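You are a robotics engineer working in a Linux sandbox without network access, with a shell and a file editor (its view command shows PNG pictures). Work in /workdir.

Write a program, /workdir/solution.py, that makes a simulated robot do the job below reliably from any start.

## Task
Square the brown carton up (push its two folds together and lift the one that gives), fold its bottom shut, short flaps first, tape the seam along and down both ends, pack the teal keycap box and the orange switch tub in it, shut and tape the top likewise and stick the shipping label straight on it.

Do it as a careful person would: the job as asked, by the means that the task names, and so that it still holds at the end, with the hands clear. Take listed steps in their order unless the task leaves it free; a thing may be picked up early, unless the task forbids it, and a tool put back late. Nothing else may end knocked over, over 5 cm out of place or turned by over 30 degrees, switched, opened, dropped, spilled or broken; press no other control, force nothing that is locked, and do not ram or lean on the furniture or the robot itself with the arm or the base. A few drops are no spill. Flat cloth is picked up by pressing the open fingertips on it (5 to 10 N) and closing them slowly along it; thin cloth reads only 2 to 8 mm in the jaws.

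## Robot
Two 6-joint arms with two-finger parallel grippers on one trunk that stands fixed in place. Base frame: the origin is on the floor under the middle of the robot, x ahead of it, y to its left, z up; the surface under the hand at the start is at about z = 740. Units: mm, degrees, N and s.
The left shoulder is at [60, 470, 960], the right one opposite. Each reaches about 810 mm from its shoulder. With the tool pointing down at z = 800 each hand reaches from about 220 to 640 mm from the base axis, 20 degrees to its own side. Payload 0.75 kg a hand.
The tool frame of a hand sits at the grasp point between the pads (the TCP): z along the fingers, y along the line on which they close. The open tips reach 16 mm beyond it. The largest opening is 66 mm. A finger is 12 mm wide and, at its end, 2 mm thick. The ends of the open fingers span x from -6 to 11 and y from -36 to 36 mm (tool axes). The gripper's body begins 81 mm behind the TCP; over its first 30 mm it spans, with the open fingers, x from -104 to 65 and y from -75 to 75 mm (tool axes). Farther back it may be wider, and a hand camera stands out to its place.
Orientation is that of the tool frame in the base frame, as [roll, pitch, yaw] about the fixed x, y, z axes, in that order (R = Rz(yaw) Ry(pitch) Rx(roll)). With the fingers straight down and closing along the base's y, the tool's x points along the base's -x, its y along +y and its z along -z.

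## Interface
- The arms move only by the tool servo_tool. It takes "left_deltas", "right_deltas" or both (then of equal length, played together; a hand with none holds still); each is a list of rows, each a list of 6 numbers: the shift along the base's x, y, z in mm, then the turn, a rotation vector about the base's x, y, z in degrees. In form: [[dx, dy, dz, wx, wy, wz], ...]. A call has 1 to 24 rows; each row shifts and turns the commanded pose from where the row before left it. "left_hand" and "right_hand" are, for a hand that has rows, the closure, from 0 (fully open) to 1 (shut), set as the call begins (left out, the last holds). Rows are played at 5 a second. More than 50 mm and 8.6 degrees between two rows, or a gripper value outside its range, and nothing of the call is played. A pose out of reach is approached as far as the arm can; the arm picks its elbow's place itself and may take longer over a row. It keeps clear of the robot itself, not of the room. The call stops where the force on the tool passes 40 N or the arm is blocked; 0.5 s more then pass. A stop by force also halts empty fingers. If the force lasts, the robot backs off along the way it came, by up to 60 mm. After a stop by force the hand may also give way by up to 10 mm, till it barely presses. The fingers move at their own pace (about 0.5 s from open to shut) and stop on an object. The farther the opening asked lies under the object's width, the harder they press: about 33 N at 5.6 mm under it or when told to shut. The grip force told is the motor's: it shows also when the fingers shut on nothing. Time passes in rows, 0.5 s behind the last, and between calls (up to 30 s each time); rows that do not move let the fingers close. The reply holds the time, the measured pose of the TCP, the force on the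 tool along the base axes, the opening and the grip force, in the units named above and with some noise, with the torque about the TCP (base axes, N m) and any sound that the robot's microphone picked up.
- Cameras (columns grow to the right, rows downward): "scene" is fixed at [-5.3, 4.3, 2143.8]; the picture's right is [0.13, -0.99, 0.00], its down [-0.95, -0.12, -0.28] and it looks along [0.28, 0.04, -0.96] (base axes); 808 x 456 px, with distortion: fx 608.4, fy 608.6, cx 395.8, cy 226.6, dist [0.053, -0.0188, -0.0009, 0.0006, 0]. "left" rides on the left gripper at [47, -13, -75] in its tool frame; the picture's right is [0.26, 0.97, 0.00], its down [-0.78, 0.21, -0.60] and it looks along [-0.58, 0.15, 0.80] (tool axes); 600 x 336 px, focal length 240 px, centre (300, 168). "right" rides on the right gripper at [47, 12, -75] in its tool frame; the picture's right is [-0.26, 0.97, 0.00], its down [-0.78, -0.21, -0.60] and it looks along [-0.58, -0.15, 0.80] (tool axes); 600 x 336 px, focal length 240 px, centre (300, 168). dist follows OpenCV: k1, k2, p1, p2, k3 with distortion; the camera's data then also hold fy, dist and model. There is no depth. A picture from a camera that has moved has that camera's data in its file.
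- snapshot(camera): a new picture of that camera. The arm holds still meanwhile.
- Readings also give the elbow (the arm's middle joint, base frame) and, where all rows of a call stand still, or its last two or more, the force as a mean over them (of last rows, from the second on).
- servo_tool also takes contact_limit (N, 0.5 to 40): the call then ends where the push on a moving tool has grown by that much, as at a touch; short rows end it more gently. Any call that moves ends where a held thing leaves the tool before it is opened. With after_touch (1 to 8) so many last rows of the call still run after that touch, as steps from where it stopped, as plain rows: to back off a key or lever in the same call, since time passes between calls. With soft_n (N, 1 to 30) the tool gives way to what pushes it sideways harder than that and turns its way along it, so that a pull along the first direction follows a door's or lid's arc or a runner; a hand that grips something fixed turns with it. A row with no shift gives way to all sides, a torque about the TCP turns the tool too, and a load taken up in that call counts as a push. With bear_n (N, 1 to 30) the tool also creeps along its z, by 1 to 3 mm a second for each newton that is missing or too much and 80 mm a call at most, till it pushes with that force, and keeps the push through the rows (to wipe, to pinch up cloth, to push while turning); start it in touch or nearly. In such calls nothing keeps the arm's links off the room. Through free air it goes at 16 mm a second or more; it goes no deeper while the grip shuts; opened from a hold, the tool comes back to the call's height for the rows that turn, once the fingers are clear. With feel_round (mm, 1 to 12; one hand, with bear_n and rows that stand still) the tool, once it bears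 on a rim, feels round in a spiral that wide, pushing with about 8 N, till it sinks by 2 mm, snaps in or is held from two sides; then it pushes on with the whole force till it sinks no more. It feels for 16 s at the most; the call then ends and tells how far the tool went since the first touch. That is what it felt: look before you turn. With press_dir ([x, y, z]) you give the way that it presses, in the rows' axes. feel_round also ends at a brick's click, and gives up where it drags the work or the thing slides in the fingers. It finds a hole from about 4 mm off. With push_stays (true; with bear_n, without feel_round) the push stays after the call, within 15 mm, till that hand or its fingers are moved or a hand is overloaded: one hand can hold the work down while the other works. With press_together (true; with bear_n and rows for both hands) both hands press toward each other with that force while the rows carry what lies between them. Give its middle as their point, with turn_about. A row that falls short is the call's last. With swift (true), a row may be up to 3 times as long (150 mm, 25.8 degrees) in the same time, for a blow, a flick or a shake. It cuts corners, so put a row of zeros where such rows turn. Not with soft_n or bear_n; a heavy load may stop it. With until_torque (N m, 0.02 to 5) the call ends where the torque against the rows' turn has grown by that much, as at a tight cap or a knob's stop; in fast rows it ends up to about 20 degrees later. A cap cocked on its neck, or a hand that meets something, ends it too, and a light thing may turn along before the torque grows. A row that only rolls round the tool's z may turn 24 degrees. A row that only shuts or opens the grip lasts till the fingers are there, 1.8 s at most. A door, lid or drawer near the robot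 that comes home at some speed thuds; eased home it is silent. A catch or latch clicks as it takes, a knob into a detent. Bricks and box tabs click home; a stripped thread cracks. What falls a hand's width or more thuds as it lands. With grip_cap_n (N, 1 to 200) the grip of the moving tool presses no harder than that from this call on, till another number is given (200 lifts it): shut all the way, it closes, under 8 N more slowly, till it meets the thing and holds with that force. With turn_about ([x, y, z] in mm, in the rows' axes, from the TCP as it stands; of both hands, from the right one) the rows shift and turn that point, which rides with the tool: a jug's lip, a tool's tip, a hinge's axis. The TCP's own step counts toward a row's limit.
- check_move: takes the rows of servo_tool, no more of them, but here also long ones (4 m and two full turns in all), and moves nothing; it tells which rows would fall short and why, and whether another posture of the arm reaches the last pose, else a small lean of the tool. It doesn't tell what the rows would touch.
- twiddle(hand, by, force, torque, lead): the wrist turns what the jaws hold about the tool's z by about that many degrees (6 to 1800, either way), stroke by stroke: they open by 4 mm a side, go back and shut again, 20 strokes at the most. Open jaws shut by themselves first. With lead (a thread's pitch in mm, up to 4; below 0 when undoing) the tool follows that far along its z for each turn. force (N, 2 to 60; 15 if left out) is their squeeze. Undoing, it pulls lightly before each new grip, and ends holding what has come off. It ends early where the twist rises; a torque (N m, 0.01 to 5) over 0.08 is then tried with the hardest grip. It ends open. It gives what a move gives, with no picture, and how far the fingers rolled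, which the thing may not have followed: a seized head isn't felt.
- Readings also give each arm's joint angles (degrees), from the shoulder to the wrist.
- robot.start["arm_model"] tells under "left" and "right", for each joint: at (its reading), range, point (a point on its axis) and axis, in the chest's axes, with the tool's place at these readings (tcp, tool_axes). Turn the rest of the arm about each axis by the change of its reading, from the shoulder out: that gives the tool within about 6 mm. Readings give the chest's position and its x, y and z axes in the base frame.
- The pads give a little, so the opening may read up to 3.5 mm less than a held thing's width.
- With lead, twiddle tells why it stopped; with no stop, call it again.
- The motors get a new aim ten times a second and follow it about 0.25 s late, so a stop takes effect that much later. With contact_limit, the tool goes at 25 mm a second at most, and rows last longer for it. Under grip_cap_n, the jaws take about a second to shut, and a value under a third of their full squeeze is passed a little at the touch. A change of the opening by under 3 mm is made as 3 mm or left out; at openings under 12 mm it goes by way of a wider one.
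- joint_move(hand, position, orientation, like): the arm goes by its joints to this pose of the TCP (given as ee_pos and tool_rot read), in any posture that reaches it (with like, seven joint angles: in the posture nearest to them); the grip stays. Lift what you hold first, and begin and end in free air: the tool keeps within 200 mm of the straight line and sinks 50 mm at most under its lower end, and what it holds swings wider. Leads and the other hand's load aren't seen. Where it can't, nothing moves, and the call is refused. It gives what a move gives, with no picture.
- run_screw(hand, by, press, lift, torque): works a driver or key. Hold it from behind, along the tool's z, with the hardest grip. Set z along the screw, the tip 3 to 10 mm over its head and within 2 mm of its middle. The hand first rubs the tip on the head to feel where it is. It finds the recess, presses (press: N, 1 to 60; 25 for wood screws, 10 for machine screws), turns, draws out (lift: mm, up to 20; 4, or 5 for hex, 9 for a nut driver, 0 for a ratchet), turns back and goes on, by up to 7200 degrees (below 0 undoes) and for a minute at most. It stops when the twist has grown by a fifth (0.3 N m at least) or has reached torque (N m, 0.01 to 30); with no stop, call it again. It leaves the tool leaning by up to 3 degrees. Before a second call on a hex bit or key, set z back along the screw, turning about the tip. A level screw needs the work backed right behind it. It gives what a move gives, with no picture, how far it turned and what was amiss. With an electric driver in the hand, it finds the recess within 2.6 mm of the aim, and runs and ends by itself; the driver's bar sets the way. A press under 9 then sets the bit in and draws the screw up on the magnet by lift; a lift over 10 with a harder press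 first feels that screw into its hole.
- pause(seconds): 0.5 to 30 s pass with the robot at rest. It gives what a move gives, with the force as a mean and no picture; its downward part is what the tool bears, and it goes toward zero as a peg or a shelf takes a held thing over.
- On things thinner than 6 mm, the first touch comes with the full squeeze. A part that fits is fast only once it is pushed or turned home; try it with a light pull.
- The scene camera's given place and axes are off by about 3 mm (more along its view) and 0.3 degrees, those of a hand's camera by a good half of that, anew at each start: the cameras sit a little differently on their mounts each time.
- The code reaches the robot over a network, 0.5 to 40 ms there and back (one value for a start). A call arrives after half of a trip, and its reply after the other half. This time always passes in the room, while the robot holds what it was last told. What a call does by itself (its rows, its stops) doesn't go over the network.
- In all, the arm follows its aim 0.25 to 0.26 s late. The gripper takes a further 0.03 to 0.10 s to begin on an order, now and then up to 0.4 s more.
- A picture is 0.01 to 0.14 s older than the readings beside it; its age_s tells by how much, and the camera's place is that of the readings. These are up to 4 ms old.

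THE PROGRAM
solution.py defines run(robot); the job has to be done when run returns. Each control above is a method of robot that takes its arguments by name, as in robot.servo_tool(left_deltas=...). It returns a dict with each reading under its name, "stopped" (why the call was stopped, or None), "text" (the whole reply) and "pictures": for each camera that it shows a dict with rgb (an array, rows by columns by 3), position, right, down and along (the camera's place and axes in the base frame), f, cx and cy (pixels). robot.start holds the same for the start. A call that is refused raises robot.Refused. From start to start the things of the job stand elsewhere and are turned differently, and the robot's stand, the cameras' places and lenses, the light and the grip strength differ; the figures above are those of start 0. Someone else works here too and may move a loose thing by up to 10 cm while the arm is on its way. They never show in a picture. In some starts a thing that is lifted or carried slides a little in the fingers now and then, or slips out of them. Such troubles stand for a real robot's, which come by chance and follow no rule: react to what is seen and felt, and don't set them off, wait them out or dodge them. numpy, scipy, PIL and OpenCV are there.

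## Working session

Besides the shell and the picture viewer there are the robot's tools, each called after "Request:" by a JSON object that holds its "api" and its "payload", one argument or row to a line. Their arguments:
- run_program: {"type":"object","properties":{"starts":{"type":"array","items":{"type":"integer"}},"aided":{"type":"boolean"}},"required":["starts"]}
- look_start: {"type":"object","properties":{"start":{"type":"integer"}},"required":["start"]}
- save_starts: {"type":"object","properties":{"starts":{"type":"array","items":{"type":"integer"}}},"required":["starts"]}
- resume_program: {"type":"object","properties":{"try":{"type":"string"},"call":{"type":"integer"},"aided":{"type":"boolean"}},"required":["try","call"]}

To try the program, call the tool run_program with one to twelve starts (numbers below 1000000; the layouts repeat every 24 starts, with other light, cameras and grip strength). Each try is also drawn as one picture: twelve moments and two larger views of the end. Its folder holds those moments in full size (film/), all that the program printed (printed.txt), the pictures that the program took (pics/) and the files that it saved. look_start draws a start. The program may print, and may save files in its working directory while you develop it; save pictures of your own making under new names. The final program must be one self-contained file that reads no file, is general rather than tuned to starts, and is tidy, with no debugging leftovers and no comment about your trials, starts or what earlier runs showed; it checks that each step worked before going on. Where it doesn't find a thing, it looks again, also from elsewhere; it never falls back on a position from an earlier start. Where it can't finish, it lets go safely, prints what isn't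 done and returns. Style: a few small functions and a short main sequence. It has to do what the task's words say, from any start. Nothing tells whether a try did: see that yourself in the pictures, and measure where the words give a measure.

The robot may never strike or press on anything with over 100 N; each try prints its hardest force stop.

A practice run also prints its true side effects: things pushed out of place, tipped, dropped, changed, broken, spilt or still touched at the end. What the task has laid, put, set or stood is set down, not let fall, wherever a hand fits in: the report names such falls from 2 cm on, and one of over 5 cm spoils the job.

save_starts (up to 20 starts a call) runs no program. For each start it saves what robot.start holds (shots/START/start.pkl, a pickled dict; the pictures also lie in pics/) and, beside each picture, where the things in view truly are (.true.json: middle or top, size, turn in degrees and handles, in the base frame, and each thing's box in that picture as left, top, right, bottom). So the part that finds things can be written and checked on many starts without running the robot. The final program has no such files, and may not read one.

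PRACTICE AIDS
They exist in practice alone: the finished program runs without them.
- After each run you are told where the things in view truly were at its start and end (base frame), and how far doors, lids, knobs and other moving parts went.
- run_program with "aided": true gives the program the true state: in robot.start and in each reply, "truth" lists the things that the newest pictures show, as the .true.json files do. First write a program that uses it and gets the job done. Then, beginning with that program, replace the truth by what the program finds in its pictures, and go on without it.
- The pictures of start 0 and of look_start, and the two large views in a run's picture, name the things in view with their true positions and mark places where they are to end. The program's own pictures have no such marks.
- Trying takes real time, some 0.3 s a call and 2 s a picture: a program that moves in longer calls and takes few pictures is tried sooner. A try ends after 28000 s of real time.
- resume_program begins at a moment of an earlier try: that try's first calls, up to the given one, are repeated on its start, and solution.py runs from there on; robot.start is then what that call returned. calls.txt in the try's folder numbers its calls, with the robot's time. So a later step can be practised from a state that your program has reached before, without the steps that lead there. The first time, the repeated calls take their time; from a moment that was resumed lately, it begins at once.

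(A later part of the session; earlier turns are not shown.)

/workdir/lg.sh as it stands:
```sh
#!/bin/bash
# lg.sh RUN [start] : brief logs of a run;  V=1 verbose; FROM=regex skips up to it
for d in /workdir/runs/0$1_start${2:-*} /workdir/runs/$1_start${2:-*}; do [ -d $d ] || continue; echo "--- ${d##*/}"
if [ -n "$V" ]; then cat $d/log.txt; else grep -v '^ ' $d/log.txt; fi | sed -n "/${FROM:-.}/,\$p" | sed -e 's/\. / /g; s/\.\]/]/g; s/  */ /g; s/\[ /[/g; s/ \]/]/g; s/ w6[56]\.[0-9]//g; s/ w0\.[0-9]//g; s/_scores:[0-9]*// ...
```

```bash
cd /workdir; cat s2/g_tape.py
```

```text
# ---------------------------------------------------------------- taping

def gun_grasp(slant):
    """The left hand on the tape gun's handle. Fingers that lie slantwise across it are not pried apart so easily."""
    return pose((-38, -17, 15), rot_y(-slant) @ aim(-UP, (0, -1, 0))) @ pose((0, 0, -9))


ROLLER, NOSE, SLANT = vec(142, -51, 30), vec(148, 0, 0), 44
FIRST_GRASP, GUN_GRASP = gun_grasp(0), gun_grasp(SLANT)
GUN_SHAPE = ([(35 + 40 * cos(a), 8 + 40 * sin(a), z, 15) for a in range(0, 360, 36) for z in (14, 44)]
             + [(x, -18, 29, 18) for x in (-140, -110, -80)] + [(142, -51, z, 13) for z in (12, 46)])
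GUN_SIDE = dashed(vec((-37.5, -37.5, 70.5, 148.5, 142, 101, -37.5), (-32.5, 24.5, 24.5, -46.5, -57, -45.5, -32.5), -1),
                  vec((-45, -153, -153, -45), (-29, -29, -8, -8), 12), circle(35, 8, 5, 54)[2:12], circle(35, 8, 4, 37)[2:8])
RISEN = vec(25, -18, 90, 0, 62, -10)  # a posture with the gun hanging high up

NEAR_END, FAR_END = (-1, 1), (1, 56)  # the end walls: which side they are on, and how the gun leans there

# Between the end walls: where the roller is (x, z), how the gun leans, and how hard it presses down.
ONTO_THE_TOP = [(-126, 2, -4, 0), (-126, 26, -4, 0), (-98, 26, -4, 0), (-96, 10, -4, 9)]
ALONG_THE_TOP = [(-75, 9, 0, 12), (-25, 10, 9, 17), (40, 10, 10, 17), (85, 10, 11, 17)]
OFF_THE_TOP = [(100, 10, 22, 13), (112, 12, 42, 3), (126, 4, 56, 0), (126, -12, 56, 0)]


def gun_pose(x, z, lean):
    """The hanging gun in the frame of the carton's top, with its roller at x and z."""
    return tip_at(vec(x, 0, z), aim((0, 1, 0), (-cos(lean), 0, sin(lean))), ROLLER)


WAITING = shifted(gun_pose(-145, 35, -4), (0, 90, 0))
STROKE = np.array([WAITING, *(gun_pose(*at) for at in ((-140, 20, -4), (-125, -50, -14), (40, 12, 8), (130, 0, 66), (130, -50, 66), (150, -50, 35), (155, 30, 10)))])


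def holding_choices(arm):
    """Ways for the open right hand to press both long flaps shut, clear of the gun at the near end.

    The fingers come down well across the seam, so that neither gets in between the flaps, and only then turn."""
    x, tilt, way = combinations((35, 50, 65), (37, 44), (38, 44))
    poses = np.stack([tip_at(vec(x, 0, up), rot_z(np.minimum(way, most)) @ rot_y(180 - tilt))
                      for up, most in ((65, 24), (26, 24), (16, 90), (0, 90), (65, 90))], 1)
    gun = gun_pose(-85, 15, -4)
    return poses[hand_gaps(arm, poses[:, -2:], [block(gun, (-153, -60, 0), (150, 60, 58))] + hand_blocks(gun @ GUN_GRASP, 22), OPEN) > 8]


def holding_margins(rig, tops):
    """The margins of these ways on some tops. The robot stops where the right forearm comes near the hand with the gun."""
    poses = tops[:, None, None] @ holding_choices(rig.right)
    elbow, wrist, _ = chain(-1, joints(-1, poses[:, :, -2:]))
    forearm = apply(inverse(tops)[:, None], np.linspace(elbow, wrist, 8))
    other_hand = [part for at in ((-120, -55, 0), (-120, -15, 0), (-90, 20, -4)) for part in hand_blocks(gun_pose(*at) @ GUN_GRASP, OPEN)]
    return np.minimum(margins(rig, rig.right, poses, opening=OPEN), distances(forearm, other_hand).min((0, 3)) - 66)


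def taping_scores(rig, sites):
    top = rig.carton.top
    needs = [reaching(rig, rig.left, raised(STROKE, top)[None] @ GUN_GRASP, held=in_tool(GUN_GRASP, GUN_SHAPE), opening=22),
             lambda sites: holding_margins(rig, raised(sites, top))]
    return site_scores(sites, needs, crampedness(rig, sites) + remoteness(sites, 395, 30, 46, 6))


def rising_way(rig, place, grasp=GUN_GRASP):
    """Poses in which the left hand lets the gun turn slantwise in its fingers, and then those in which it swings it upright.

    The gun's nose stays on the table until it nearly hangs."""
    shares = np.linspace(0, 1, 7)
    tipped = place @ tip_at(NOSE, rot_y(SLANT * shares), NOSE)
    slanting = tipped @ stepped(FIRST_GRASP, difference(FIRST_GRASP, grasp) * shares[:, None])
    way = -np.sign(joints(1, slanting[0])[5])
    x, y, yaw, tilt = np.linspace((*origin(tipped[-1])[:2], yaw_of(place), SLANT),
                                  (rig.edge / 2 + 290, 415 - 10 * way, 125 * way - 8, 65), 9)[1:].T
    swinging = pose(vec(x, y, TABLE + NOSE[0] * sin(tilt) - 2), rot_z(yaw) @ rot_y(tilt)) @ grasp
    return list(slanting), [*swinging, shifted(swinging[-1], (-40, 0, 200)), forward(1, RISEN)]


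def hold_gun(rig, grasp):
    rig.gun_grasp = grasp
    rig.left.hold(in_tool(grasp, GUN_SHAPE), 4.0, apply(inverse(grasp), (20, 0, 28)), apply(inverse(grasp), ROLLER))


def take_gun(rig):
    arm = rig.left

    def plan(place):
        twists = np.arange(-14, 15, 2)
        choices = place @ pose(origin(FIRST_GRASP), rot_z(twists) @ FIRST_GRASP[:3, :3])
        return [choices[(np.abs(twists) + 99 * (room(arm.joints(choices)) < 6)).argmin()]]

    grasp, = approach(rig, arm, GUN, plan)
    rig.move({arm: raised(grasp, 45)}, grips={arm: 50})
    rig.settle(arm)
    rig.move({arm: grasp}, step=10)
    rig.grip({arm: 0})
    check_grip(arm, GUN, 22)
    hold_gun(rig, GUN_GRASP)
    del rig.places[GUN]
    rig.gun_home = grasp @ inverse(FIRST_GRASP)
    slanting, swinging = rising_way(rig, rig.gun_home)
    rig.follow({arm: slanting}, step=10, grip_cap_n=6)
    rig.move({arm: arm.target}, grip_cap_n=200)
    rig.follow({arm: swinging}, step=20, turn=5, batch=12)
    check_grip(arm, GUN, 22)


def put_gun_back(rig):
    """Lay the tape gun back where it was taken from, if it was."""
    arm = rig.left
    if rig.gun_home is None:
        return
    park(rig, rig.right)
    if len(arm.held):
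        way = np.concatenate(rising_way(rig, rig.gun_home, rig.gun_grasp))
        if origin(arm.pose)[1] < 300:
            travel(rig, {arm: way[-1]})
        rig.follow({arm: list(way[norm(origin(way) - origin(arm.pose)).argmin()::-1])}, step=15, turn=4, batch=12, grip_cap_n=200)
        arm.hold()
    rig.places[GUN], rig.gun_home = rig.gun_home, None
    rig.grip({arm: 50})
    rig.move({arm: raised(arm.target, 100)})


def fit_gun(hand_pose, views):
    """The hand's pose on the gun, which may have slid and turned in the fingers, and how well that fits the views."""
    def grasps(p):
        return pose(origin(GUN_GRASP) + p[..., 3:], rot_y(-p[..., 0]) @ rot_x(p[..., 1]) @ rot_z(p[..., 2]) @ GUN_GRASP[:3, :3])

    def model(p):
        return placed(hand_pose @ inverse(grasps(p)), GUN_SIDE), None

    fits = [fit(views, model, (turn, 0, 0, 0, 0, 0), (12, 5, 4, 12, 8, 12), ((0, 3, 4, 5), range(6))) for turn in (-25, -10, 5)]
    best, quality = max(fits, key=lambda found: found[1])
    return grasps(best), quality


def measure_gun(rig):
    """Where the hand is on the hanging gun, as the other hand's camera shows it."""
    arm, frame = rig.left, rig.carton.frame
    travel(rig, {arm: frame @ WAITING @ GUN_GRASP})
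    gun, views = arm.pose @ inverse(GUN_GRASP), []
    for ways in (range(140, 161, 5), range(80, 101, 5)):
        views += views_from(rig, {rig.right: vantage(rig, rig.right, apply(gun, (40, 0, 29)), 270, (55, 65, 75), ways)})[1:]
    grasp, quality = fit_gun(arm.pose, views)
    gun_note(rig, grasp, quality)  # DEV
    if quality < 0.2:
        raise Failed("the tape gun does not show in the hand")
    hold_gun(rig, grasp)


def hold_flaps(rig):
    """Press both long flaps shut with the open right hand."""
    arm, carton = rig.right, rig.carton
    above, *landing, T, _ = carton.frame @ holding_choices(arm)[pick_best(arm, holding_margins(rig, carton.frame[None])[0])]
    travel(rig, {arm: above}, OPEN)
    rig.move({arm: raised(above, -10)})
    rig.settle(arm)
    rig.follow({arm: [(down, -3 * UP) for down in landing]}, step=6, turn=4)
    rig.move({arm: (T, -24 * UP)}, step=6, grips={arm: 60})
    shut = Carton(carton.frame, carton.top, carton.skew, [90] * 4).sought([View(rig), View(rig, arm), View(rig, rig.left)])
    if not shut or abs(origin(arm.pose)[2] - origin(T)[2]) > 10:
        raise Failed("the long flaps do not press shut")
    carton.frame = shut.frame
    return T


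def press(rig, arm, points, obstacles, force, tilts=(10, 20, 30, 40)):
    """Press on some points in turn with the shut fingertips, and stay on the last."""
    axes = best_axes(rig, arm, lambda axes: [tip_at(point + up * UP, axes) for up in (0, 40) for point in points[::3]],
                     [obstacles] * 2 * len(points[::3]), tilts)
    travel(rig, {arm: tip_at(points[0] + 40 * UP, axes)}, 0)
    for point in points:
        rig.follow({arm: [raised(arm.target, 15)] * (point is not points[0]) + [tip_at(point + 12 * UP, axes)]})
        rig.move({arm: (tip_at(point, axes), -force * UP)}, step=6)


class Roller:
    """Leads the roller of the gun in the left hand over the carton. Tape only sticks where it presses with some 5 N.

    Pushing on an end wall pries the gun askew in the fingers. Their opening tells how far, and the hand makes up for it."""

    def __init__(self, rig):
        self.rig, self.snug = rig, rig.left.opening

    def grasp(self, side):
        pried = side * np.interp(self.rig.left.opening - self.snug, (0.1, 0.5, 1.2, 2.4, 4), (0, 3.5, 6.5, 9, 11))
        return pose(origin(self.rig.gun_grasp), rot_z(pried) @ self.rig.gun_grasp[:3, :3])

    def place(self, side=0):
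        return apply(inverse(self.rig.carton.frame) @ self.rig.left.pose @ inverse(self.grasp(side)), ROLLER)

    def lead(self, x, z, lean, down=0, onward=0, step=6, side=0):
        """Go to a place and push down and along the seam. Returns where the roller has come to."""
        rig = self.rig
        rig.heard = ""
        rig.move({rig.left: pushing(rig.carton.frame, gun_pose(x, z, lean) @ self.grasp(side), onward, 0, -down)}, step=step)
        tape_note(rig, self.grasp(side), (round(x), z, lean, down, float(onward), rig.heard))  # DEV
        return self.place(side)

    def press_wall(self, side, lean, z, push):
        """Roll along an end wall. Returns what was heard."""
        self.lead(side * np.clip(side * self.place(side)[0], 110, 124), z, lean, onward=-side * push, side=side)
        return self.rig.heard

    def catch(self, end, heights):
        """Rub on an end wall, harder and harder, until tape is heard to come off the roll. Returns a push that will do."""
        for push in (4, 5, 6, 7, 8):
            if any("rip" in self.press_wall(*end, z, push) for z in heights):
                return max(push + 0.5, 5.5)
        raise Failed("the tape does not catch on the carton")


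def tape_near_end(roller):
    roller.lead(-140, 20, -4, step=15)
    if roller.lead(-130, -50, -4, step=15)[2] > -32:
        raise Failed("the tape gun does not get down beside the carton")
    push = roller.catch(NEAR_END, (-54, -54, -36))
    for z in (-28, -14, -2):
        roller.press_wall(*NEAR_END, z, push)
    if [roller.lead(*station) for station in ONTO_THE_TOP][-1][2] < 2:
        raise Failed("the tape gun does not get onto the carton")


def tape_far_end(roller):
    for station in OFF_THE_TOP:
        roller.lead(*station)
    push = roller.catch(FAR_END, (-14, -14, -28))
    for z in (-40, -52):
        roller.press_wall(*FAR_END, z, push)
    any("snap" in roller.press_wall(FAR_END[0], lean, -52, 4) for lean in (48, 42, 36, 30, 24))
    roller.lead(150, -50, 35, step=10)
    roller.lead(155, 30, 10, step=10)


def run_tape(rig):
    """Lay tape up the near end, along the seam and down the far end, and cut it."""
    (left, right), carton, roller = rig.arms, rig.carton, Roller(rig)
    held = hold_flaps(rig)
    tape_near_end(roller)
    rig.move({right: raised(held, 60)}, step=12)
    park(rig, right)
    for station in ALONG_THE_TOP:
        if abs(roller.lead(*station, onward=1, step=10)[2] - 11) > 11:
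            raise Failed("the tape gun runs off the seam")
    press(rig, right, [apply(carton.frame, (-50, -45, 0))], carton.blocks(range(4)) + arm_blocks(left), 20, (20, 30, 40, 45))
    stage(rig, 'pinned')  # DEV
    tape_far_end(roller)
    rig.move({right: raised(right.pose, 60)})


def tape_contrast(views, carton):
    """For places up the near end, along the seam and down the far end: how much redder they are than the card beside them."""
    x, z = vec(-109, -109, *range(-90, 91, 20), 109, 109), vec(-27, -14, *[0] * 10, -14, -27)
    points = apply(carton.frame, vec(x[:, None], vec(-10, 10, -58, -48, 48, 58), z[:, None] - 1))
    normals, redder, seen = vec(np.sign(x) * (z < 0), 0, z == 0) @ carton.frame[:3, :3].T, 0, 0
    for view in views:
        facing = np.maximum((unit(origin(view.pose) - points[:, 0]) * normals).sum(1) - 0.25, 0) * view.sample(view.free, points).min(1)
        red, _, blue = np.moveaxis(np.log(view.sample(cv2.blur(view.rgb, (3, 3)), points) + 1.0), -1, 0)
        redder, seen = redder + facing * ((red - blue)[:, :2].min(1) - np.median((red - blue)[:, 2:], 1)), seen + facing
    log('tape', np.int32(100 * redder / (seen + 1e-9)), np.round(seen[[0, 1, 6, -2, -1]], 1))  # DEV
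    return redder[seen > 0] / seen[seen > 0]


def check_tape(rig):
    frame = rig.carton.frame
    views = views_from(rig, {arm: vantage(rig, arm, apply(frame, (80 * arm.side, 0, -20)), 350, (45, 55),
                                          yaw_of(frame) + 90 + 90 * arm.side + vec(25, 35, 45)) for arm in rig.arms})
    shut = Carton(frame, rig.carton.top, rig.carton.skew, [90] * 4).sought(views)
    if not shut or np.any(tape_contrast(views, shut) < 0.12):
        raise Failed("the tape does not cover the seam and both ends")
    rig.carton = shut


def tape_seam(rig):
    fold_long_flaps(rig)
    bring(rig, slide_shut, taping_scores, range(32, 57, 4))
    park(rig, rig.right)
    take_gun(rig)
    measure_gun(rig)
    stage(rig, 'measured')  # DEV
    run_tape(rig)
    put_gun_back(rig)
    check_tape(rig)


# ---------------------------------------------------------------- turning the carton over and packing it

def side_pose(side, gap, spin, tilt):
    """An open hand against a long wall, in a frame in the middle of the carton."""
    return tip_at(vec(0, side * (75 + gap), 0), rot_y(spin) @ aim((0, -side, 0), (1, 0, 0)) @ rot_y(tilt))


TURNS = np.r_[[0] * 4, np.linspace(0, 180, 9), 180, 180]
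TURNING_WAY = pose(vec(0, 0, np.r_[108, 138, 155, 170, [175] * 9, 74, 60]), rot_y(-TURNS))  # frames of the carton's middle


def turning_choices(side):
    spin, tilt = combinations(range(0, 360, 15), (-12, 12))
    stations = [(0, 40, 120), (0, 40, 0), *((i, 0, 0) for i in range(0, len(TURNS), 2)), (-1, 40, 0), (-1, 40, 120)]
    return np.stack([raised(TURNING_WAY[i], up) @ side_pose(side, gap, spin, tilt * cos(TURNS[i])) for i, gap, up in stations], 1), spin, tilt


def turning_scores(rig, sites):
    needs = [reaching(rig, arm, turning_choices(arm.side)[0], opening=OPEN) for arm in rig.arms]
    return site_scores(sites, needs, crampedness(rig, sites, 120) + remoteness(sites, 385, 30, 8, 3))


def turn_over(rig):
    """Take the upside-down carton between both hands by its long walls and turn it end over end."""
    if rig.carton.top == UPRIGHT:
        return
    bring(rig, slide_shut, turning_scores, range(-10, 21, 5))
    site, holds = raised(rig.carton.frame, -UPSIDE_DOWN), {}
    for arm in rig.arms:
        choices, spins, tilts = turning_choices(arm.side)
        best = best_of(rig, arm, site @ choices, (), OPEN)
        holds[arm] = spins[best], tilts[best]

    def both(i, gap=0, push=0, up=0):
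        return {arm: pushing(site, raised(TURNING_WAY[i], up) @ side_pose(arm.side, gap, spin, tilt * cos(TURNS[i])), 0, -arm.side * push, 0)
                for arm, (spin, tilt) in holds.items()}

    travel(rig, poses_of(both(0, 40, up=120)), OPEN)
    rig.follow(together([both(0, 35), both(0, 8)]))
    rig.follow(together([both(0), both(0, push=11)]), step=5)
    rig.follow(together([both(i, push=11) for i in range(1, len(TURNS) - 1)]), step=15, turn=6, batch=12)
    rig.follow(together([both(-1, push=11), both(-1, 6, up=2)]), step=5)
    rig.follow(together([both(-1, 40, up=2), both(-1, 40, up=120)]), step=15)
    rig.carton = Carton(site, UPRIGHT)
    observe(rig)


def spread_long_flaps(rig):
    for _ in range(3):
        if rig.carton.flaps[[LEFT, RIGHT]].max() < -25:
            return
        push_flaps(rig, [Spreading(rig, rig.left, LEFT), Spreading(rig, rig.right, RIGHT)])
        observe(rig)
    raise Failed("the long flaps do not stay spread")


def pack(rig, name):
    floor = raised(rig.carton.frame, 10 - UPRIGHT)
    if name == KEYCAPS:
        y, goals = -24, [pose((x, 0, 3), rot_x(-8) @ rot_z(turn)) for x in (-20, 0, 20) for turn in (0, 180)]
    else:
        y, goals = 38, [pose((x, 0, 0), rot_z(turn)) for x in (-25, 0, 25) for turn in range(0, 360, 15)]
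    carry(rig, rig.right, name, floor @ shifted(np.array(goals), (0, y, 0)), 120 * UP - y * floor[:3, 1], spare=10)
    views = observe(rig)
    inside = apply(rig.carton.frame, grid((-95, -68), (95, 68), THINGS[name].patches[0][0, 2] + 5 - UPRIGHT, 4))
    log('inside', name, [16 * np.sum(votes(rig, views, [c], inside) > 0.3) for c in ('teal', 'orange')])  # DEV
    if np.sum(votes(rig, views, THINGS[name].colours[:1], inside) > 0.3) < 20:
        raise Failed(f"the {name} does not show in the carton")
    del rig.places[name]


# ---------------------------------------------------------------- the label

# Choices for the right hand on the end of the label that hangs over the feeder, in the label's frame.
PINCHES = np.array([tip_at(vec(-36, y, 0), rot_z(turn) @ rot_y(tilt) @ aim((1, 0, 0), (0, 0, spin)))
                    for y, turns in ((0, (-20, 0, 20)), (-22, (20, 35, 50))) for turn in turns for tilt in (25, 30, 35) for spin in (1, -1)])
PEELING = np.stack([PINCHES @ pose((0, 0, -45)), PINCHES, shifted(PINCHES, (-32, 0, 80))], 1)
LABEL_GOALS = pose(axes=rot_z(vec(0, 180)))


def laying_pose(pinch, angle, up=0, back=0):
    """The hand that holds the label by one end while the other end lies in its place."""
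    return shifted(pinch, (86 - 86 * cos(angle) - back, 0, 86 * sin(angle) + up))


def label_margins(rig, tops):
    """For some places of the parcel's top, the margins of each goal of the label with each pinch."""
    arm, peeling = rig.right, raised(rig.places[LABEL], 75) @ PEELING
    laying = LABEL_GOALS[:, None, None] @ np.stack([laying_pose(PINCHES, *at) for at in ((44, 35), (6,), (6, 50, 60))], 1)
    beside = hand_gaps(arm, inverse(tops)[:, None, None] @ peeling, [block(np.eye(4), (-109, -79, -UPRIGHT), (109, 79, 0))], 14)
    taking = np.minimum(margins(rig, arm, peeling, opening=14, but=[LABEL]), beside - 6)
    return np.minimum(margins(rig, arm, tops[:, None, None, None] @ laying, opening=14), taking[:, None]).reshape(len(tops), -1)


def labelling_scores(rig, sites):
    here = raised(rig.carton.frame, -UPRIGHT)
    return site_scores(sites, [lambda sites: label_margins(rig, raised(sites, UPRIGHT))],
                       crampedness(rig, sites) + remoteness(sites, *origin(here)[:2], yaw_of(here), 2))


def take_label(rig):
    """Peel the label off its feeder. Returns the hand's pose on the label and the label's goal."""
    arm, at = rig.right, origin(raised(rig.places[LABEL], 75))
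    label = raised(locate(rig, LABEL, views_from(rig, {arm: vantage(rig, arm, at, 230, (0, 15, 30))})), 75)
    goal, pinch = divmod(pick_best(arm, label_margins(rig, rig.carton.frame[None])[0]), len(PINCHES))
    before, pinching, peeled = label @ PEELING[pinch]
    travel(rig, {arm: raised(before, 40)}, 22)
    rig.move({arm: before})
    rig.settle(arm)
    rig.move({arm: pinching}, step=6)
    rig.settle(arm)
    rig.grip({arm: 0})
    rig.move({arm: peeled}, step=6, batch=4)
    return PINCHES[pinch], rig.carton.frame @ LABEL_GOALS[goal]


def lay_label(rig, pinch, goal):
    """Lay the label down from its free end, pin it with the other hand, let go and press it on all over."""
    left, right = rig.arms

    def laying(angle, up=0, back=0):
        return goal @ laying_pose(pinch, angle, up, back)

    right.hold(in_tool(pinch, [(x, 0, -x / 2 - 20, 35) for x in (0, 30)]))
    try:
        goal = hover_over_carton(rig, laying(44, 35)) @ goal
    finally:
        right.hold()
    walls = rig.carton.blocks(range(4))
    rig.move({right: laying(44, 12)})
    rig.settle(right)
    rig.follow({right: [laying(44), laying(30, back=1), laying(18, back=2), laying(6, back=3)]}, step=5, batch=4)
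    press(rig, left, [apply(goal, (28, 0, 0))], walls + hand_blocks(laying(6)), 8)
    rig.grip({right: 12})
    rig.move({right: laying(6, 4, 40)}, step=5)
    rig.move({right: laying(6, 50, 60)})
    park(rig, right)
    rig.move({left: raised(left.target, 40)})
    spots = [(0, 0), (-38, 0), (-38, 26), (0, 26), (38, 26), (38, -26), (0, -26), (-38, -26)]
    press(rig, left, [apply(goal, (x, y, 0)) for x, y in spots], walls, 8)
    rig.move({left: raised(left.target, 60)})


def label_on_carton(rig):
    """The label's pose on the carton's top; None if it is not there."""
    views, at = observe(rig), origin(rig.carton.frame)
    found = find(rig, views, LABEL, at[:2] - 70, at[:2] + 70, at[2] - 77)
    return None if found is None else inverse(rig.carton.frame) @ found


def stick_label(rig):
    found = label_on_carton(rig)
    if found is None:
        bring(rig, slide_shut, labelling_scores, range(0, 49, 8))
        lay_label(rig, *take_label(rig))
        found = label_on_carton(rig)
    if found is None:
        raise Failed("the label is not on the carton")
    log('label', origin(found).round(), round(wrap(yaw_of(found), 180), 1))  # DEV
    if abs(wrap(yaw_of(found), 180)) > 6:
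        print("Not done as asked: the label sits askew.")
```

```bash
cd /workdir; cat s2/b_arm.py s2/c_plan.py
```

```text
# ---------------------------------------------------------------- moving the soft arms

SAG = vec(.8, .16, .165, .6, .3, 3.2)  # degrees that a joint yields per N m
PLAY = vec(.25, .08, .32, .22, .15, .28)  # degrees that friction holds a joint back
PLAY_BY_LOAD = vec(0, .08, .055, 0, .05, 0)
OPEN = 66


def camera_pose(data):
    u, _, vt = np.linalg.svd(np.stack([data["right"], data["down"], data["along"]], 1))
    return pose(data["position"], u @ vt)


class Arm:
    """One arm: its readings, its calibration, what it holds and what it was last told."""

    def __init__(self, name, side, reply):
        self.name, self.side = name, side
        self.offsets, self.mount = np.zeros(6), np.eye(4)
        self.trim, self.lean = np.zeros(6), np.zeros(6)
        self.push, self.adrift = np.zeros(3), False
        self.hold()
        self.read(reply)
        self.aim = self.q
        self.command = self.command_for(self.q)
        self.eye = inverse(self.reading) @ camera_pose(reply["pictures"][name])

    def hold(self, spheres=(), weight=0.0, weight_at=(0, 0, 0), push_at=(0, 0, 0)):
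        """Note what the hand holds: its shape, its weight and where it pushes with it (tool frame)."""
        self.held, self.weight, self.weight_at, self.push_at = np.reshape(spheres, (-1, 4)), weight, weight_at, push_at

    def read(self, reply):
        axes = Rotation.from_euler("xyz", reply[self.name + "_tool_rot"], degrees=True).as_matrix()
        self.reading = pose(reply[self.name + "_ee_pos"], axes)
        self.q = joints(self.side, self.reading, reply[self.name + "_joint angles"][5] < 0)
        self.opening = reply[self.name + "_grip_width"]

    @property
    def pose(self):
        return forward(self.side, self.q + self.offsets)

    @property
    def posture(self):
        return self.aim + self.offsets

    @property
    def target(self):
        return forward(self.side, self.posture)

    def joints(self, T):
        return joints(self.side, T, self.aim[4] < 0)

    def torques(self, q):
        """The torques that the arm's weight, its load and its push put on the joints."""
        elbow, wrist, T = chain(self.side, q + np.array([-np.eye(6), np.eye(6)]) / 2)
        lifting = (7.6 * elbow + 8.1 * wrist + 4.4 * origin(T) + self.weight * apply(T, self.weight_at)) @ UP
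        before, after = lifting + apply(T, self.push_at) @ self.push
        return (before - after) / 1000 / np.radians(1)

    def command_for(self, q):
        """The pose to command so that the joints come to read q."""
        self.lean = np.clip(self.lean + (q - self.aim) / 0.3, -1, 1)
        self.aim, torques = q, self.torques(q)
        return forward(self.side, q - SAG * torques + (PLAY + PLAY_BY_LOAD * np.abs(torques)) * self.lean + self.trim)

    def leg(self, T, by_joints, count):
        """Evenly spaced postures on the way to the pose T."""
        if room(self.joints(T)) < min(0, room(self.posture) - 1):
            log(self.joints(T))  # DEV
            raise Failed(f"the {self.name} arm does not reach {origin(T).round()}")
        shares = np.linspace(0, 1, count + 1)[:, None]
        if by_joints:
            return self.posture + (self.joints(T) - self.posture) * shares
        return self.joints(stepped(self.target, difference(self.target, T) * shares))

    def rows_needed(self, T, push, by_joints, step, turn):
        poses = forward(self.side, self.leg(T, by_joints, 6))
        parts = 6 * np.array([difference(a, b) for a, b in zip(poses, poses[1:])])
        return int(max(norm(parts[:, :3]).max() / step, norm(parts[:, 3:]).max() / turn, norm(push - self.push) / 4) + .99)

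    def commands(self, T, push, by_joints, count):
        found = []
        for q, self.push in zip(self.leg(T, by_joints, count)[1:], np.linspace(self.push, push, count + 1)[1:]):
            found.append(self.command_for(q - self.offsets))
        return found


class Rig:
    """Both arms, and what is known of the table. All poses given to it are true poses."""

    def __init__(self, robot):
        self.robot = robot
        self.left, self.right = self.arms = Arm("left", 1, robot.start), Arm("right", -1, robot.start)
        self.scene_mount, self.gains = np.eye(4), {}
        self.edge, self.furniture, self.clutter, self.places, self.carton = None, [], None, {}, None
        self.heard, self.gun_home, self.gun_grasp = "", None, None

    def other(self, arm):
        return self.right if arm is self.left else self.left

    def ask(self, control, **arguments):
        try:
            reply = getattr(self.robot, control)(**arguments)
        except self.robot.Refused as refusal:
            raise Failed(f"the robot refused a move: {refusal}")
        for arm in self.arms:
            arm.read(reply)
        self.heard += reply["text"].partition("heard:")[2].partition("\n")[0]
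        note(self, reply, arguments)  # DEV
        return reply

    def wait(self, seconds=0.5):
        self.ask("pause", seconds=seconds)

    def play(self, commands, grips=None, batch=24, **options):
        """Send lists of commanded poses, one pose a row."""
        hands = {arm.name + "_hand": 1 - opening / OPEN for arm, opening in (grips or {}).items()}
        for first in range(0, len(next(iter(commands.values()))), batch):
            rows = {arm: rows_between([arm.command] + poses[first:first + batch]) for arm, poses in commands.items()}
            reply = self.ask("servo_tool", **{arm.name + "_deltas": rows[arm].tolist() for arm in rows}, **hands, **options)
            if reply["stopped"] or "out of reach" in reply["text"]:
                for arm in rows:
                    arm.command, arm.aim, arm.push, arm.adrift = arm.reading, arm.q, np.zeros(3), True
                why = reply["stopped"] or reply["text"].partition("as far as the arm can: ")[2]
                raise Failed(f"a move fell short: {why.split(';')[0].split(' (the')[0]}")
            for arm in rows:
                for row in rows[arm]:
                    arm.command = stepped(arm.command, row)

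    def follow(self, paths, step=25.0, turn=5.0, by_joints=False, **options):
        """Lead the arms through their lists of poses, in straight lines or by their joints.

        A pose may come paired with the force that the tool is to exert there."""
        commands = {arm: [] for arm in paths}
        before = {arm: (arm.aim, arm.push) for arm in paths}
        try:
            for goals in zip(*paths.values()):
                goals = {arm: goal if isinstance(goal, tuple) else (goal, np.zeros(3)) for arm, goal in zip(paths, goals)}
                count = max(1, *(arm.rows_needed(*goal, by_joints, step, turn) for arm, goal in goals.items()))
                for arm, goal in goals.items():
                    commands[arm] += arm.commands(*goal, by_joints, count)
        except Failed:
            for arm in paths:
                arm.aim, arm.push = before[arm]
            raise
        self.play(commands, **options)

    def move(self, targets, **options):
        self.follow({arm: [goal] for arm, goal in targets.items()}, **options)

    def grip(self, openings):
        self.play({arm: [arm.command] for arm in openings}, openings)

    def settle(self, *arms):
        """In free air, trim the commands until the tools are at their targets."""
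        for _ in range(3):
            off = [arm for arm in arms if norm(difference(arm.pose, arm.target) * [1, 1, 1, 1.5, 1.5, 1.5]) > 1.2]
            for arm in off:
                error = np.where(np.abs(arm.aim - arm.q) > 0.08, arm.aim - arm.q, 0)
                arm.lean, arm.trim = np.where(error, np.sign(error), arm.lean), np.clip(arm.trim + error, -1.2, 1.2)
            if off:
                self.play({arm: [arm.command_for(arm.aim)] for arm in off})

    def jump(self, arm, posture):
        """Have the robot itself go to a nearby posture. This passes a straight wrist, and finds the command again after a stop."""
        aim, command = arm.aim, arm.command_for(posture - arm.offsets)
        arm.aim = aim
        self.ask("joint_move", hand=arm.name, position=origin(command).tolist(), like=np.insert(posture, 2, 0).tolist(),
                 orientation=Rotation.from_matrix(command[:3, :3]).as_euler("xyz", True).tolist())
        arm.aim, arm.command, arm.adrift = posture - arm.offsets, command, False


def rows_between(poses):
    rows = np.array([difference(a, b) for a, b in zip(poses, poses[1:])])
    return np.round(rows / np.maximum(1, np.maximum(norm(rows[:, :3]) / 49.5, norm(rows[:, 3:]) / 8.5))[:, None], 3)


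# ---------------------------------------------------------------- keeping clear

TIP = vec(2.5, 0, 16)


def block(T, low, high):
    """An obstacle: the box between two corners in the frame T."""
    return T @ pose(np.add(low, high) / 2), np.abs(np.subtract(high, low)) / 2


def bar(a, b, radius):
    return block(pose(a, aim(b - a, (0.1, 1, 0.2))), (-radius, -radius, -radius), (radius, radius, norm(b - a) + radius))


def hand_blocks(T, opening=0):
    wide = opening / 2 + 22
    return [block(T, (-20, -wide, -73), (20, wide, 0)), block(T, (-22, -77, -97), (22, 77, -71)),
            block(T, (0, -28, -97), (65, 28, -68)), block(T, (-124, -26, -145), (0, 26, -92)),
            block(T, (-42, -42, -230), (42, 42, -97))]


def arm_blocks(arm):
    elbow, wrist, T = chain(arm.side, arm.q + arm.offsets)
    held = [block(T, sphere[:3] - sphere[3], sphere[:3] + sphere[3]) for sphere in arm.held]
    return [bar(shoulder(arm.side), elbow, 50), bar(elbow, wrist, 40)] + hand_blocks(T, arm.opening) + held


def hand_spheres(arm, opening):
    """Spheres (x, y, z, radius) that cover the hand, but for its fingertips."""
    finger = [(7, 4, -6, 6), (11, 9, -24, 10), (16, 13, -44, 13), (10, 13, -62, 14)]
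    spheres = [(i * x, j * (y + opening / 2), z, r) for x, y, z, r in finger for i in (1, -1) for j in (1, -1)]
    spheres += [(x, y, -84, 15) for x in (-9, 9) for y in (-62, -31, 0, 31, 62)]
    spheres += [(30, -13 * arm.side, -85, 10), (51, -13 * arm.side, -82, 14), (-50, 0, -124, 14), (-80, 0, -122, 24),
                (-102, 0, -112, 24), (-12, 0, -120, 36), (0, 0, -160, 42), (0, 0, -200, 42)]
    return np.array(spheres, float)


def distances(points, blocks):
    """How far each point is from the nearest block."""
    least = np.full(points.shape[:-1], 999.0)
    for T, half in blocks:
        x, y, z = np.moveaxis(np.abs((points - origin(T)) @ T[:3, :3]) - half, -1, 0)
        outside = np.sqrt(np.maximum(x, 0) ** 2 + np.maximum(y, 0) ** 2 + np.maximum(z, 0) ** 2)
        least = np.minimum(least, outside + np.minimum(np.maximum(np.maximum(x, y), z), 0))
    return least


def gaps(arm, q, spheres, blocks, weights=1.0):
    """The least gap that postures leave between the blocks and the forearm or some spheres on the hand."""
    elbow, wrist, T = chain(arm.side, q)
    forearm = distances(np.linspace(wrist, elbow, 6), blocks).min(0) - 35
    return np.minimum(forearm, ((distances(apply(T, spheres[:, :3]), blocks) - spheres[:, 3]) * weights).min(-1))


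def surroundings(rig, but=()):
    """The furniture and the things on the table, without the carton."""
    things = [block(T, *box) for name, T in rig.places.items() if name not in but for box in THINGS[name].boxes]
    return rig.furniture + things


def margins(rig, arm, choices, obstacles=(), opening=0, but=(), flipped=False, held=()):
    """For lists of tool poses, how clear each keeps of the joints' ends and of the obstacles, less some for strain.

    obstacles holds a list of further blocks for each of the first poses of a list."""
    q, spheres = joints(arm.side, choices, flipped), np.r_[hand_spheres(arm, opening), np.reshape(held, (-1, 4))]
    weights = np.ones(len(spheres))
    weights[:16] = 90 / (16 - spheres[:16, 2])  # a small gap will do near the fingertips
    score = np.minimum(3 * room(q).min(-1) - 12, 20)
    reached = (room(q).min(-1) > 1.5) & (np.abs(np.diff(q, axis=-2)) < 120).all((-1, -2))
    for i, near in itertools.zip_longest(range(choices.shape[-3]), obstacles, fillvalue=[]):
        score[reached] = np.minimum(score[reached], gaps(arm, q[reached, i], spheres, surroundings(rig, but) + near, weights))
    return np.where(reached, score - np.abs(np.abs(q[..., 3:]) - vec(0, 60, 0)).max(-2).sum(-1) / 60, -999)


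def hand_gaps(arm, choices, obstacles, opening):
    """For lists of tool poses, how clear the hand itself keeps of some obstacles."""
    spheres = hand_spheres(arm, opening)
    return (distances(apply(choices, spheres[:, :3]), obstacles) - spheres[:, 3]).min((-1, -2))


def pick_best(arm, scores):
    plan_note(arm, scores)  # DEV
    if scores.max() < -40:
        raise Failed(f"the {arm.name} hand cannot get to where it is needed")
    return scores.argmax()


def best_of(rig, arm, choices, *details, cost=0.0):
    """The number of the list of tool poses with the best margin."""
    return pick_best(arm, margins(rig, arm, np.asarray(choices), *details) - cost)


def best_poses(rig, arm, choices, *details, **more):
    return choices[best_of(rig, arm, choices, *details, **more)]


def tip_at(point, axes, tip=TIP):
    return pose(point - axes @ tip, axes)


def leaning(*tilts):
    """Tool axes that lean every way and are rolled every way."""
    tilt, way, spin = combinations(tilts, range(0, 360, 15), range(0, 360, 30))
    return rot_z(way) @ rot_y(180 - tilt) @ rot_z(spin)


def best_axes(rig, arm, poses_for, obstacles, tilts):
    """The best way to lean the shut hand, for the list of poses that poses_for makes of tool axes."""
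    axes = leaning(*tilts)
    return axes[best_of(rig, arm, np.stack(poses_for(axes), 1), obstacles)]


def route(rig, arm, goal, opening):
    """Postures on a short and clear way to a posture, and the gap by which that way is worse than its ends."""
    blocks = surroundings(rig) + arm_blocks(rig.other(arm)) + (rig.carton.blocks() if rig.carton else [])
    spheres = np.r_[hand_spheres(arm, opening), arm.held, [(2, -opening / 2, 10, 7), (2, opening / 2, 10, 7)]]
    start, ends = arm.posture, forward(arm.side, np.array([arm.posture, goal]))
    wanted = min(20, gaps(arm, np.array([start, goal]), spheres, blocks).min() - 1)
    for count, lift, stray in ((1, 0, 0), (30, 120, 0), (60, 220, 12), (150, 280, 30)):
        chance = np.random.default_rng(count)
        lifted = arm.joints(shifted(ends, chance.uniform((-.3, -.3, 0), (.3, .3, 1), (count, 2, 3)) * lift))
        middle = lifted.mean(1) + chance.normal(0, stray, (count, 6)) * vec(1, 1, 1, .5, .5, .5)
        ways = np.stack(np.broadcast_arrays(start, lifted[:, 0], middle, lifted[:, 1], goal), 1)
        q = np.linspace(ways[:, :-1], ways[:, 1:], 9 if lift else 16)
        clear = gaps(arm, q, spheres, blocks)
        reached = (room(q[..., 1:, :]).min((0, 2)) > 0) & (q[..., 2].min((0, 2)) > min(start[2], goal[2], 45) - 3)
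        worst = np.where(reached, clear.min((0, 2)) - wanted, -99)
        cost = np.abs(np.diff(ways, axis=1))[..., :5].sum((1, 2)) / 20 + np.maximum(25 - clear, 0).mean((0, 2))
        best = (cost - 20 * np.minimum(worst, 0)).argmin()
        if worst[best] >= 0:
            break
    return ways[best, 1:] if lift else [goal], min(worst[best], 0) + max(wanted - 4, 0)


def travel(rig, goals, opening=None):
    """Bring each arm in turn to its pose, round whatever is in the way, and set the fingers meanwhile."""
    waiting = list(goals)
    for _ in range(2 * len(goals)):
        arm = waiting.pop(0)
        width = opening[arm] if isinstance(opening, dict) else opening
        way, margin = route(rig, arm, arm.joints(goals[arm]), max(width or 0, arm.opening))
        route_note(arm, way, margin)  # DEV
        if margin < -6 or waiting and gaps(arm, way[-1], hand_spheres(arm, OPEN), arm_blocks(waiting[0])) < 10:
            waiting.append(arm)
            continue
        arm.trim = np.zeros(6)
        rig.follow({arm: list(forward(arm.side, np.array(way)))}, by_joints=True, step=40, turn=7.5,
                   grips=None if width is None else {arm: width})
        if arm.adrift:
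            rig.jump(arm, arm.posture)
        if not waiting:
            return
    raise Failed(f"the {waiting[0].name} arm finds no clear way")
```

```bash
cd /workdir; W=180 ./lg.sh 95 1 | head -90; ls runs/095_start1 runs/095_start1/film
```

```text
--- 095_start1
furniture 194.0 636.0 614.0
find flat carton m0.90 q0.23 [414 140] -52 err [-4 -5.2] -0.7
find keycap box m0.72 q0.36 [368 -168] -109 err [-3.7 2.4] -0.9
find switch tub m0.73 q0.47 [304 -19] -9 err [2.4 3.4] 0.0
find tape gun m0.61 q0.38 [413 512] 4 err [-2.4 -1.9] -0.3
find label m0.82 q0.56 [556 -131] 17 err [-4.9 -0.8] -0.0 gauge [-3.9 -1.2 -0.1] res [3.5 1.1 0.6 0.8 0.3]
== survey call 69 t 117 cpu 27 grip 0.2 MB 557
find keycap box m0.76 q0.27 [368 -166] -109 err [1.3 -0.5] -0.4
find switch tub m0.79 q0.35 [304 -19] 0 err [-0.3 0.5] 0.0
== clear_table call 112 t 168 cpu 29 grip 33.5 MB 604
find flat carton m0.93 q0.31 [419 139] -51 err [0.7 2.2] 0.9
site squaring [359 85] -100 [15, 18, 11, 11] score 9 here -1038
slide clearance -13.0 8 57 [419 145 -51] [374 115 -83]
MOVED brown carton back wall ([466.0, 81.0, 750.0], 121) [387.0, 38.0, 750.0] #122 drag:1076 [array([-11, 202, 16], dtype=int32), array([-165, -133, 16], dtype=int32)]
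MOVED brown carton back wall ([387.0, 38.0, 750.0], 122) [347.0, 7.0, 750.0] #123 drag:1076 [array([94, 187, 15], dtype=int32), array([-148, -89, 16], dtype=int32)]
find flat carton m0.95 q0.28 [357 79] -101 err [-0.4 -0] -0.2
site squaring [359 85] -100 [15, 18, 11, 11] score 9 here 8
fold miss [1.4 1.2] span 373.8
fold miss [1.1 1.5] span 360.5
fold miss [1 1.5] span 359.4
gain 0.1
fold miss [1.3 0.7] span 374.5
fold miss [0.5 0.3] span 359.7
fold miss [0.8 0.4] span 359.0
gain 10.0
carton #184 P31 q0.30 [392 155 -108 7 48 -2 1 -3] 
lying err [-1 -1 -1] 6.400000000000006
== square_up call 185 t 271 cpu 37 grip 33.5 MB 683
carton #201 P34 q0.31 [378 149 73 7 42 -4 0 0] 
== stand_up call 202 t 311 cpu 41 grip 33.5 MB 683
carton #223 P37 q0.35 [378 159 72 3 85 -3 54 -2] 
site folding [380 50] 26 [16] score 10 here -1021
carton #235 P40 q0.36 [380 50 27 3 87 -1 55 -1] 
site folding [380 50] 26 [16] score 10 here 9
carton #272 P43 q0.35 [375 49 23 2 92 51 88 45] 
== fold_flaps call 273 t 430 cpu 52 grip 33.5 MB 684
site taping [356 35] 48 [17, 16] score 8 here -1005
MOVED brown carton ([348.0, 120.0, 861.0], 277) [305.0, 91.0, 861.0] #278 drag:1076 [array([25, -3, 65], dtype=int32), array([-12, -167, 65], dtype=int32)]
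carton #285 P46 q0.33 [356 36 46 2 85 54 84 51] 
site taping [356 35] 48 [17, 16] score 8 here 6
find tape gun m0.64 q0.34 [414 513] 5 err [1.7 0.5] 0.1
gun q0.44 [-5.7 -1.1 1.5 0.5 0.5 0.3] true [-0.3 -5.5 2.2] roller err [0 0 1.4]
== measured call 313 t 504 cpu 59 grip 33.5 MB 684
carton #322 P55 q0.30 [363 36 51 4 90 90 90 90] 
== pinned call 347 t 559 cpu 63 grip 33.5 MB 684
carton #380 P58 q0.25 [362 36 49 4 90 90 90 90] 
tape [68 68 60 62 64 65 62 58 56 59 58 58 31 28] [0.3 0.3 0.7 0.2 0.2]
== tape_seam call 381 t 630 cpu 66 grip 33.5 MB 684
site turning [380 35] 5 [14, 11] score 10 here -55
MOVED brown carton ([309.0, 89.0, 861.0], 385) [374.0, 112.0, 861.0] #386 drag:1076 [array([141, 1, 63], dtype=int32), array([2, -109, 65], dtype=int32)]
MOVED brown carton back wall ([422.0, -15.0, 861.0], 385) [395.0, -41.0, 861.0] #386 drag:1076 [array([28, 105, 63], dtype=int32), array([-110, -5, 65], dtype=int32)]
carton #393 P61 q0.25 [381 33 10 2 90 90 90 90] 
site turning [380 35] 5 [14, 11] score 10 here 6
carton #409 P64 q0.31 [379 31 9 -5 0 -2 0 0] 
== turn_over call 410 t 709 cpu 93 grip 33.5 MB 756
site folding [380 50] 26 [15] score 10 here 2
carton #422 P67 q0.30 [379 48 25 -3 -1 -2 0 1] 
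site folding [380 50] 26 [15] score 10 here 10
carton #438 P70 q0.31 [380 47 24 -3 0 -42 1 -40] 
find keycap box m0.56 q0.29 [311 -342] -179 err [0.5 -1.6] 0.8
carton #454 P75 q0.29 [381 43 25 -1 -2 -43 1 -40] true [380 47 25 -2 0 -41 -0 -39]
carton #469 P77 q0.31 [380 48 25 -3 0 -43 1 -39] 
inside keycap box [np.int64(5536), np.int64(0)]
find switch tub m0.64 q0.27 [472 -337] -32 err [-0.3 0] 0.0
carton #485 P82 q0.28 [380 43 25 0 -1 -43 1 -39] 
carton #501 P84 q0.31 [380 48 25 -2 -1 -40 1 -39] 
inside switch tub [np.int64(7072), np.int64(2192)]
== fill call 502 t 832 cpu 114 grip 33.6 MB 756
carton #518 P87 q0.34 [380 47 26 -2 58 -41 57 -39] 
site folding [379.6 47.1] 26 [15] score 10 here 10
carton #534 P90 q0.34 [376 48 25 -2 57 -15 57 -12] 
site folding [380 50] 26 [15] score 10 here 9
carton #570 P93 q0.37 [378 45 21 -4 89 53 86 45] 
== fold_flaps call 571 t 937 cpu 124 grip 33.6 MB 756
site taping [356 50] 52 [12, 10] score 8 here -1005
MOVED brown carton ([354.0, 118.0, 787.0], 575) [298.0, 97.0, 787.0] #576 drag:1076 [array([15, 13, 65], dtype=int32), array([-11, -156, 68], dtype=int32)]
MOVED orange switch tub ([366.0, 77.0, 774.0], 575) [329.0, 68.0, 774.0] #576 drag:1076 [array([3, 54, 78], dtype=int32), array([-23, -115, 81], dtype=int32)]
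carton #583 P96 q0.33 [356 47 50 2 86 52 86 47] 
site taping [356 50] 52 [12, 10] score 8 here 6
find tape gun m0.69 q0.35 [429 504] -7 err [3.1 1.1] 0.1
gun q0.42 [-1.3 -0.3 -3.9 0.6 -0.3 -0.1] true [0 -2.2 -3.1] roller err [-0.8 0.8 0.4]
== measured call 609 t 1009 cpu 131 grip 33.6 MB 756
carton #619 P105 q0.24 [355 48 51 -3 90 90 90 90] 
== pinned call 642 t 1063 cpu 134 grip 33.6 MB 756
carton #673 P108 q0.24 [356 44 50 2 90 90 90 90] 
tape [50 57 61 62 60 61 61 61 60 58 58 58 43 40] [0.3 0.3 1.2 0.2 0.2]
== tape_seam call 674 t 1128 cpu 137 grip 33.6 MB 756
carton #680 P111 q0.24 [356 44 50 -2 90 90 90 90] 
find label m0.00 q0.13 [335 41] -129 err [-157.3 232.6] -147.8
runs/095_start1:
calls.txt
dump.pkl
film
film.png
log.txt
pics
printed.txt
solution.py
state_1009.40.pkl
state_1063.00.pkl
state_1128.10.pkl
state_117.10.pkl
state_1215.90.pkl
state_1222.40.pkl
state_168.30.pkl
state_271.20.pkl
state_310.60.pkl
state_430.00.pkl
state_503.70.pkl
state_558.80.pkl
state_629.50.pkl
state_709.20.pkl
state_831.80.pkl
state_937.00.pkl

runs/095_start1/film:
00_0s.png
01_77s.png
02_171s.png
03_298s.png
04_488s.png
05_604s.png
06_771s.png
07_875s.png
08_1001s.png
09_1075s.png
10_1140s.png
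11_1222s.png
```

```bash
cd /workdir; W=180 ./lg.sh 95 1 | tail -n 12; cat sh.py; ls runs/095_start1/pics | tail -n 14
```

```text
tape [50 57 61 62 60 61 61 61 60 58 58 58 43 40] [0.3 0.3 1.2 0.2 0.2]
== tape_seam call 674 t 1128 cpu 137 grip 33.6 MB 756
carton #680 P111 q0.24 [356 44 50 -2 90 90 90 90] 
find label m0.00 q0.13 [335 41] -129 err [-157.3 232.6] -147.8
site labelling [356.4 44.4] 50 [18] score 10 here 10
find label m0.57 q0.49 [556 -131] 17 err [-0.2 0.3] -0.2
carton #702 P116 q0.29 [356 44 51 1 90 90 90 90] 
carton #741 P118 q0.25 [356 43 51 -2 90 90 90 90] 
find label m0.88 q0.54 [359 40] 45 err [-0.8 -0.4] 0.8
label [0 -5 -77] -5.3
== stick_label call 742 t 1216 cpu 147 grip 33.6 MB 816
== park call 745 t 1222 cpu 148 grip 33.6 MB 816
# sh.py RUN_START indices [cols scale] : montage of a run's pictures; env M=1 draws the carton known at the next picture; Z zooms the scene
import os
from off import *
a=sys.argv[1:]; n,s=a[0].split('_'); d='runs/%03d_start%s'%(int(n),s); P=pickle.load(open(d+'/dump.pkl','rb'))['pics']
idx=eval('list(range(len(P)))[%s]'%a[1]) if ':' in a[1] else eval('[%s]'%a[1])
cols=int(a[2]) if len(a)>2 else 3; sc=float(a[3]) if len(a)>3 else .9; o=[]; rig=fake_rig()
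for i,v in zip(idx,views_of(d,rig,idx)):
    dashes=None
    if os.environ.get('M'):
        nxt=next((p['carton'] for p in P[i+1:] if p['carton'] and p['call']>P[i]['call']+3),P[-1]['carton']); top,p=nxt
        dashes=Carton(level(*p[:3]),top).model(p[None])[0][0]
    im=draw(v,dashes,mask=False)
    if v.name=='scene':
        c=v.project(vec(400,60,860)); k=v.focal[0]/norm(origin(v.pose)-[400,60,860])*float(os.environ.get('Z',1.5))
        im=cv2.warpAffine(im,np.array([[k,0,c[0]-300*k],[0,k,c[1]-168*k]]),(600,336),flags=cv2.INTER_CUBIC|cv2.WARP_INVERSE_MAP)
    o.append(im)
cv2.imwrite('v/a.png',mont(o,cols,sc,['%d %s #%d'%(i%len(P),P[i]['cam'],P[i]['call']) for i in idx]))
723_scene.json
723_scene.png
724_right.json
724_right.png
741_scene.json
741_scene.png
742_left.json
742_left.png
779_scene.json
779_scene.png
780_left.json
780_left.png
781_right.json
781_right.png
```

View /workdir/runs/095_start1/film.png

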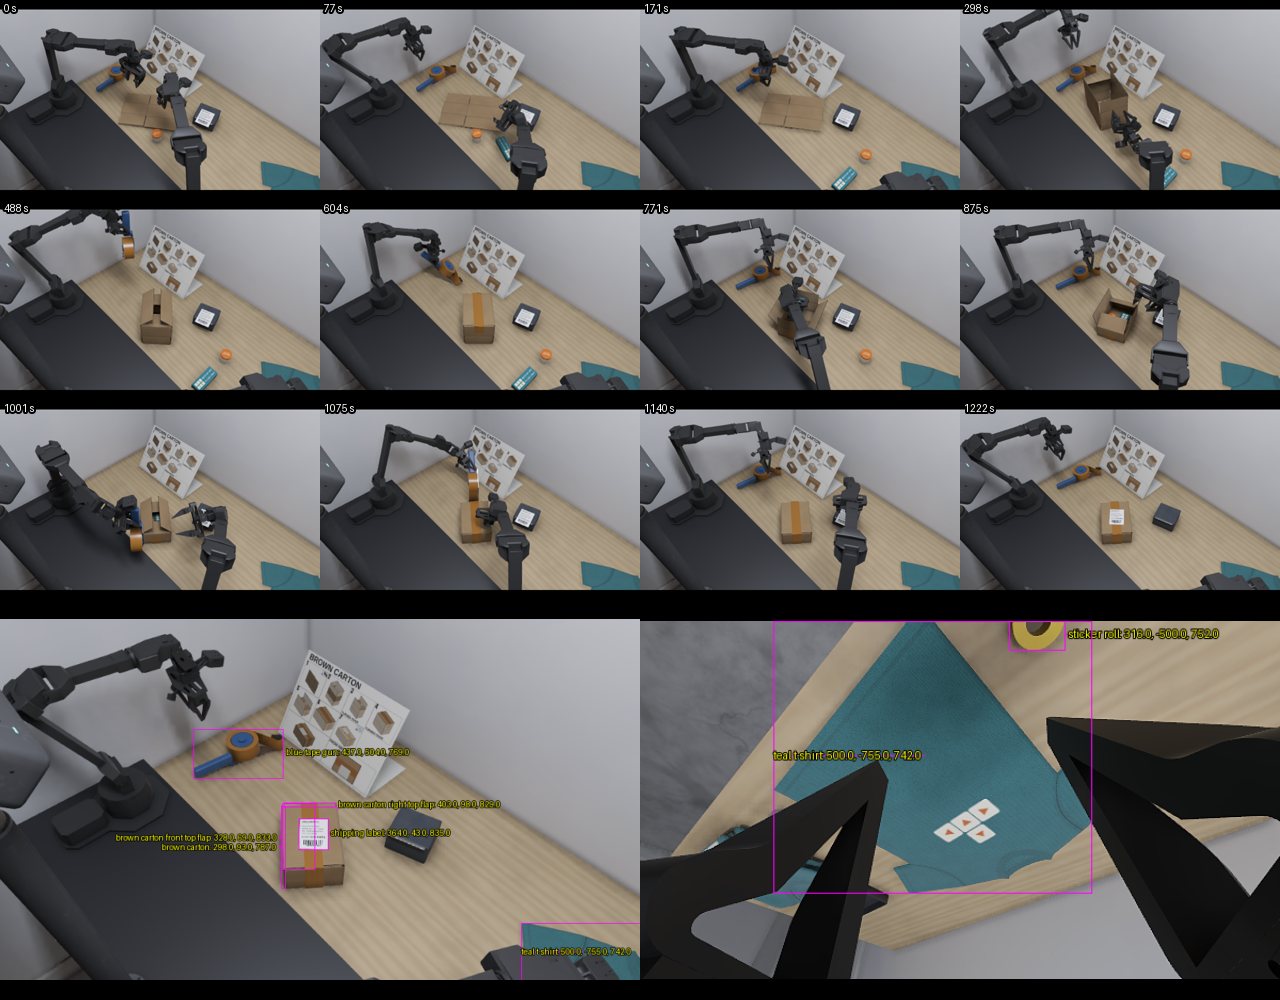

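```bash
cd /workdir; python3 sh.py 95_1 -13: 3 0.7; cat runs/095_start1/printed.txt | tail -n 5 | cut -c1-200; for s in 0 4; do FROM='== fill' W=200 ./lg.sh 95 $s | head -40; done
```

```text
--- 095_start0
--- 095_start4
```

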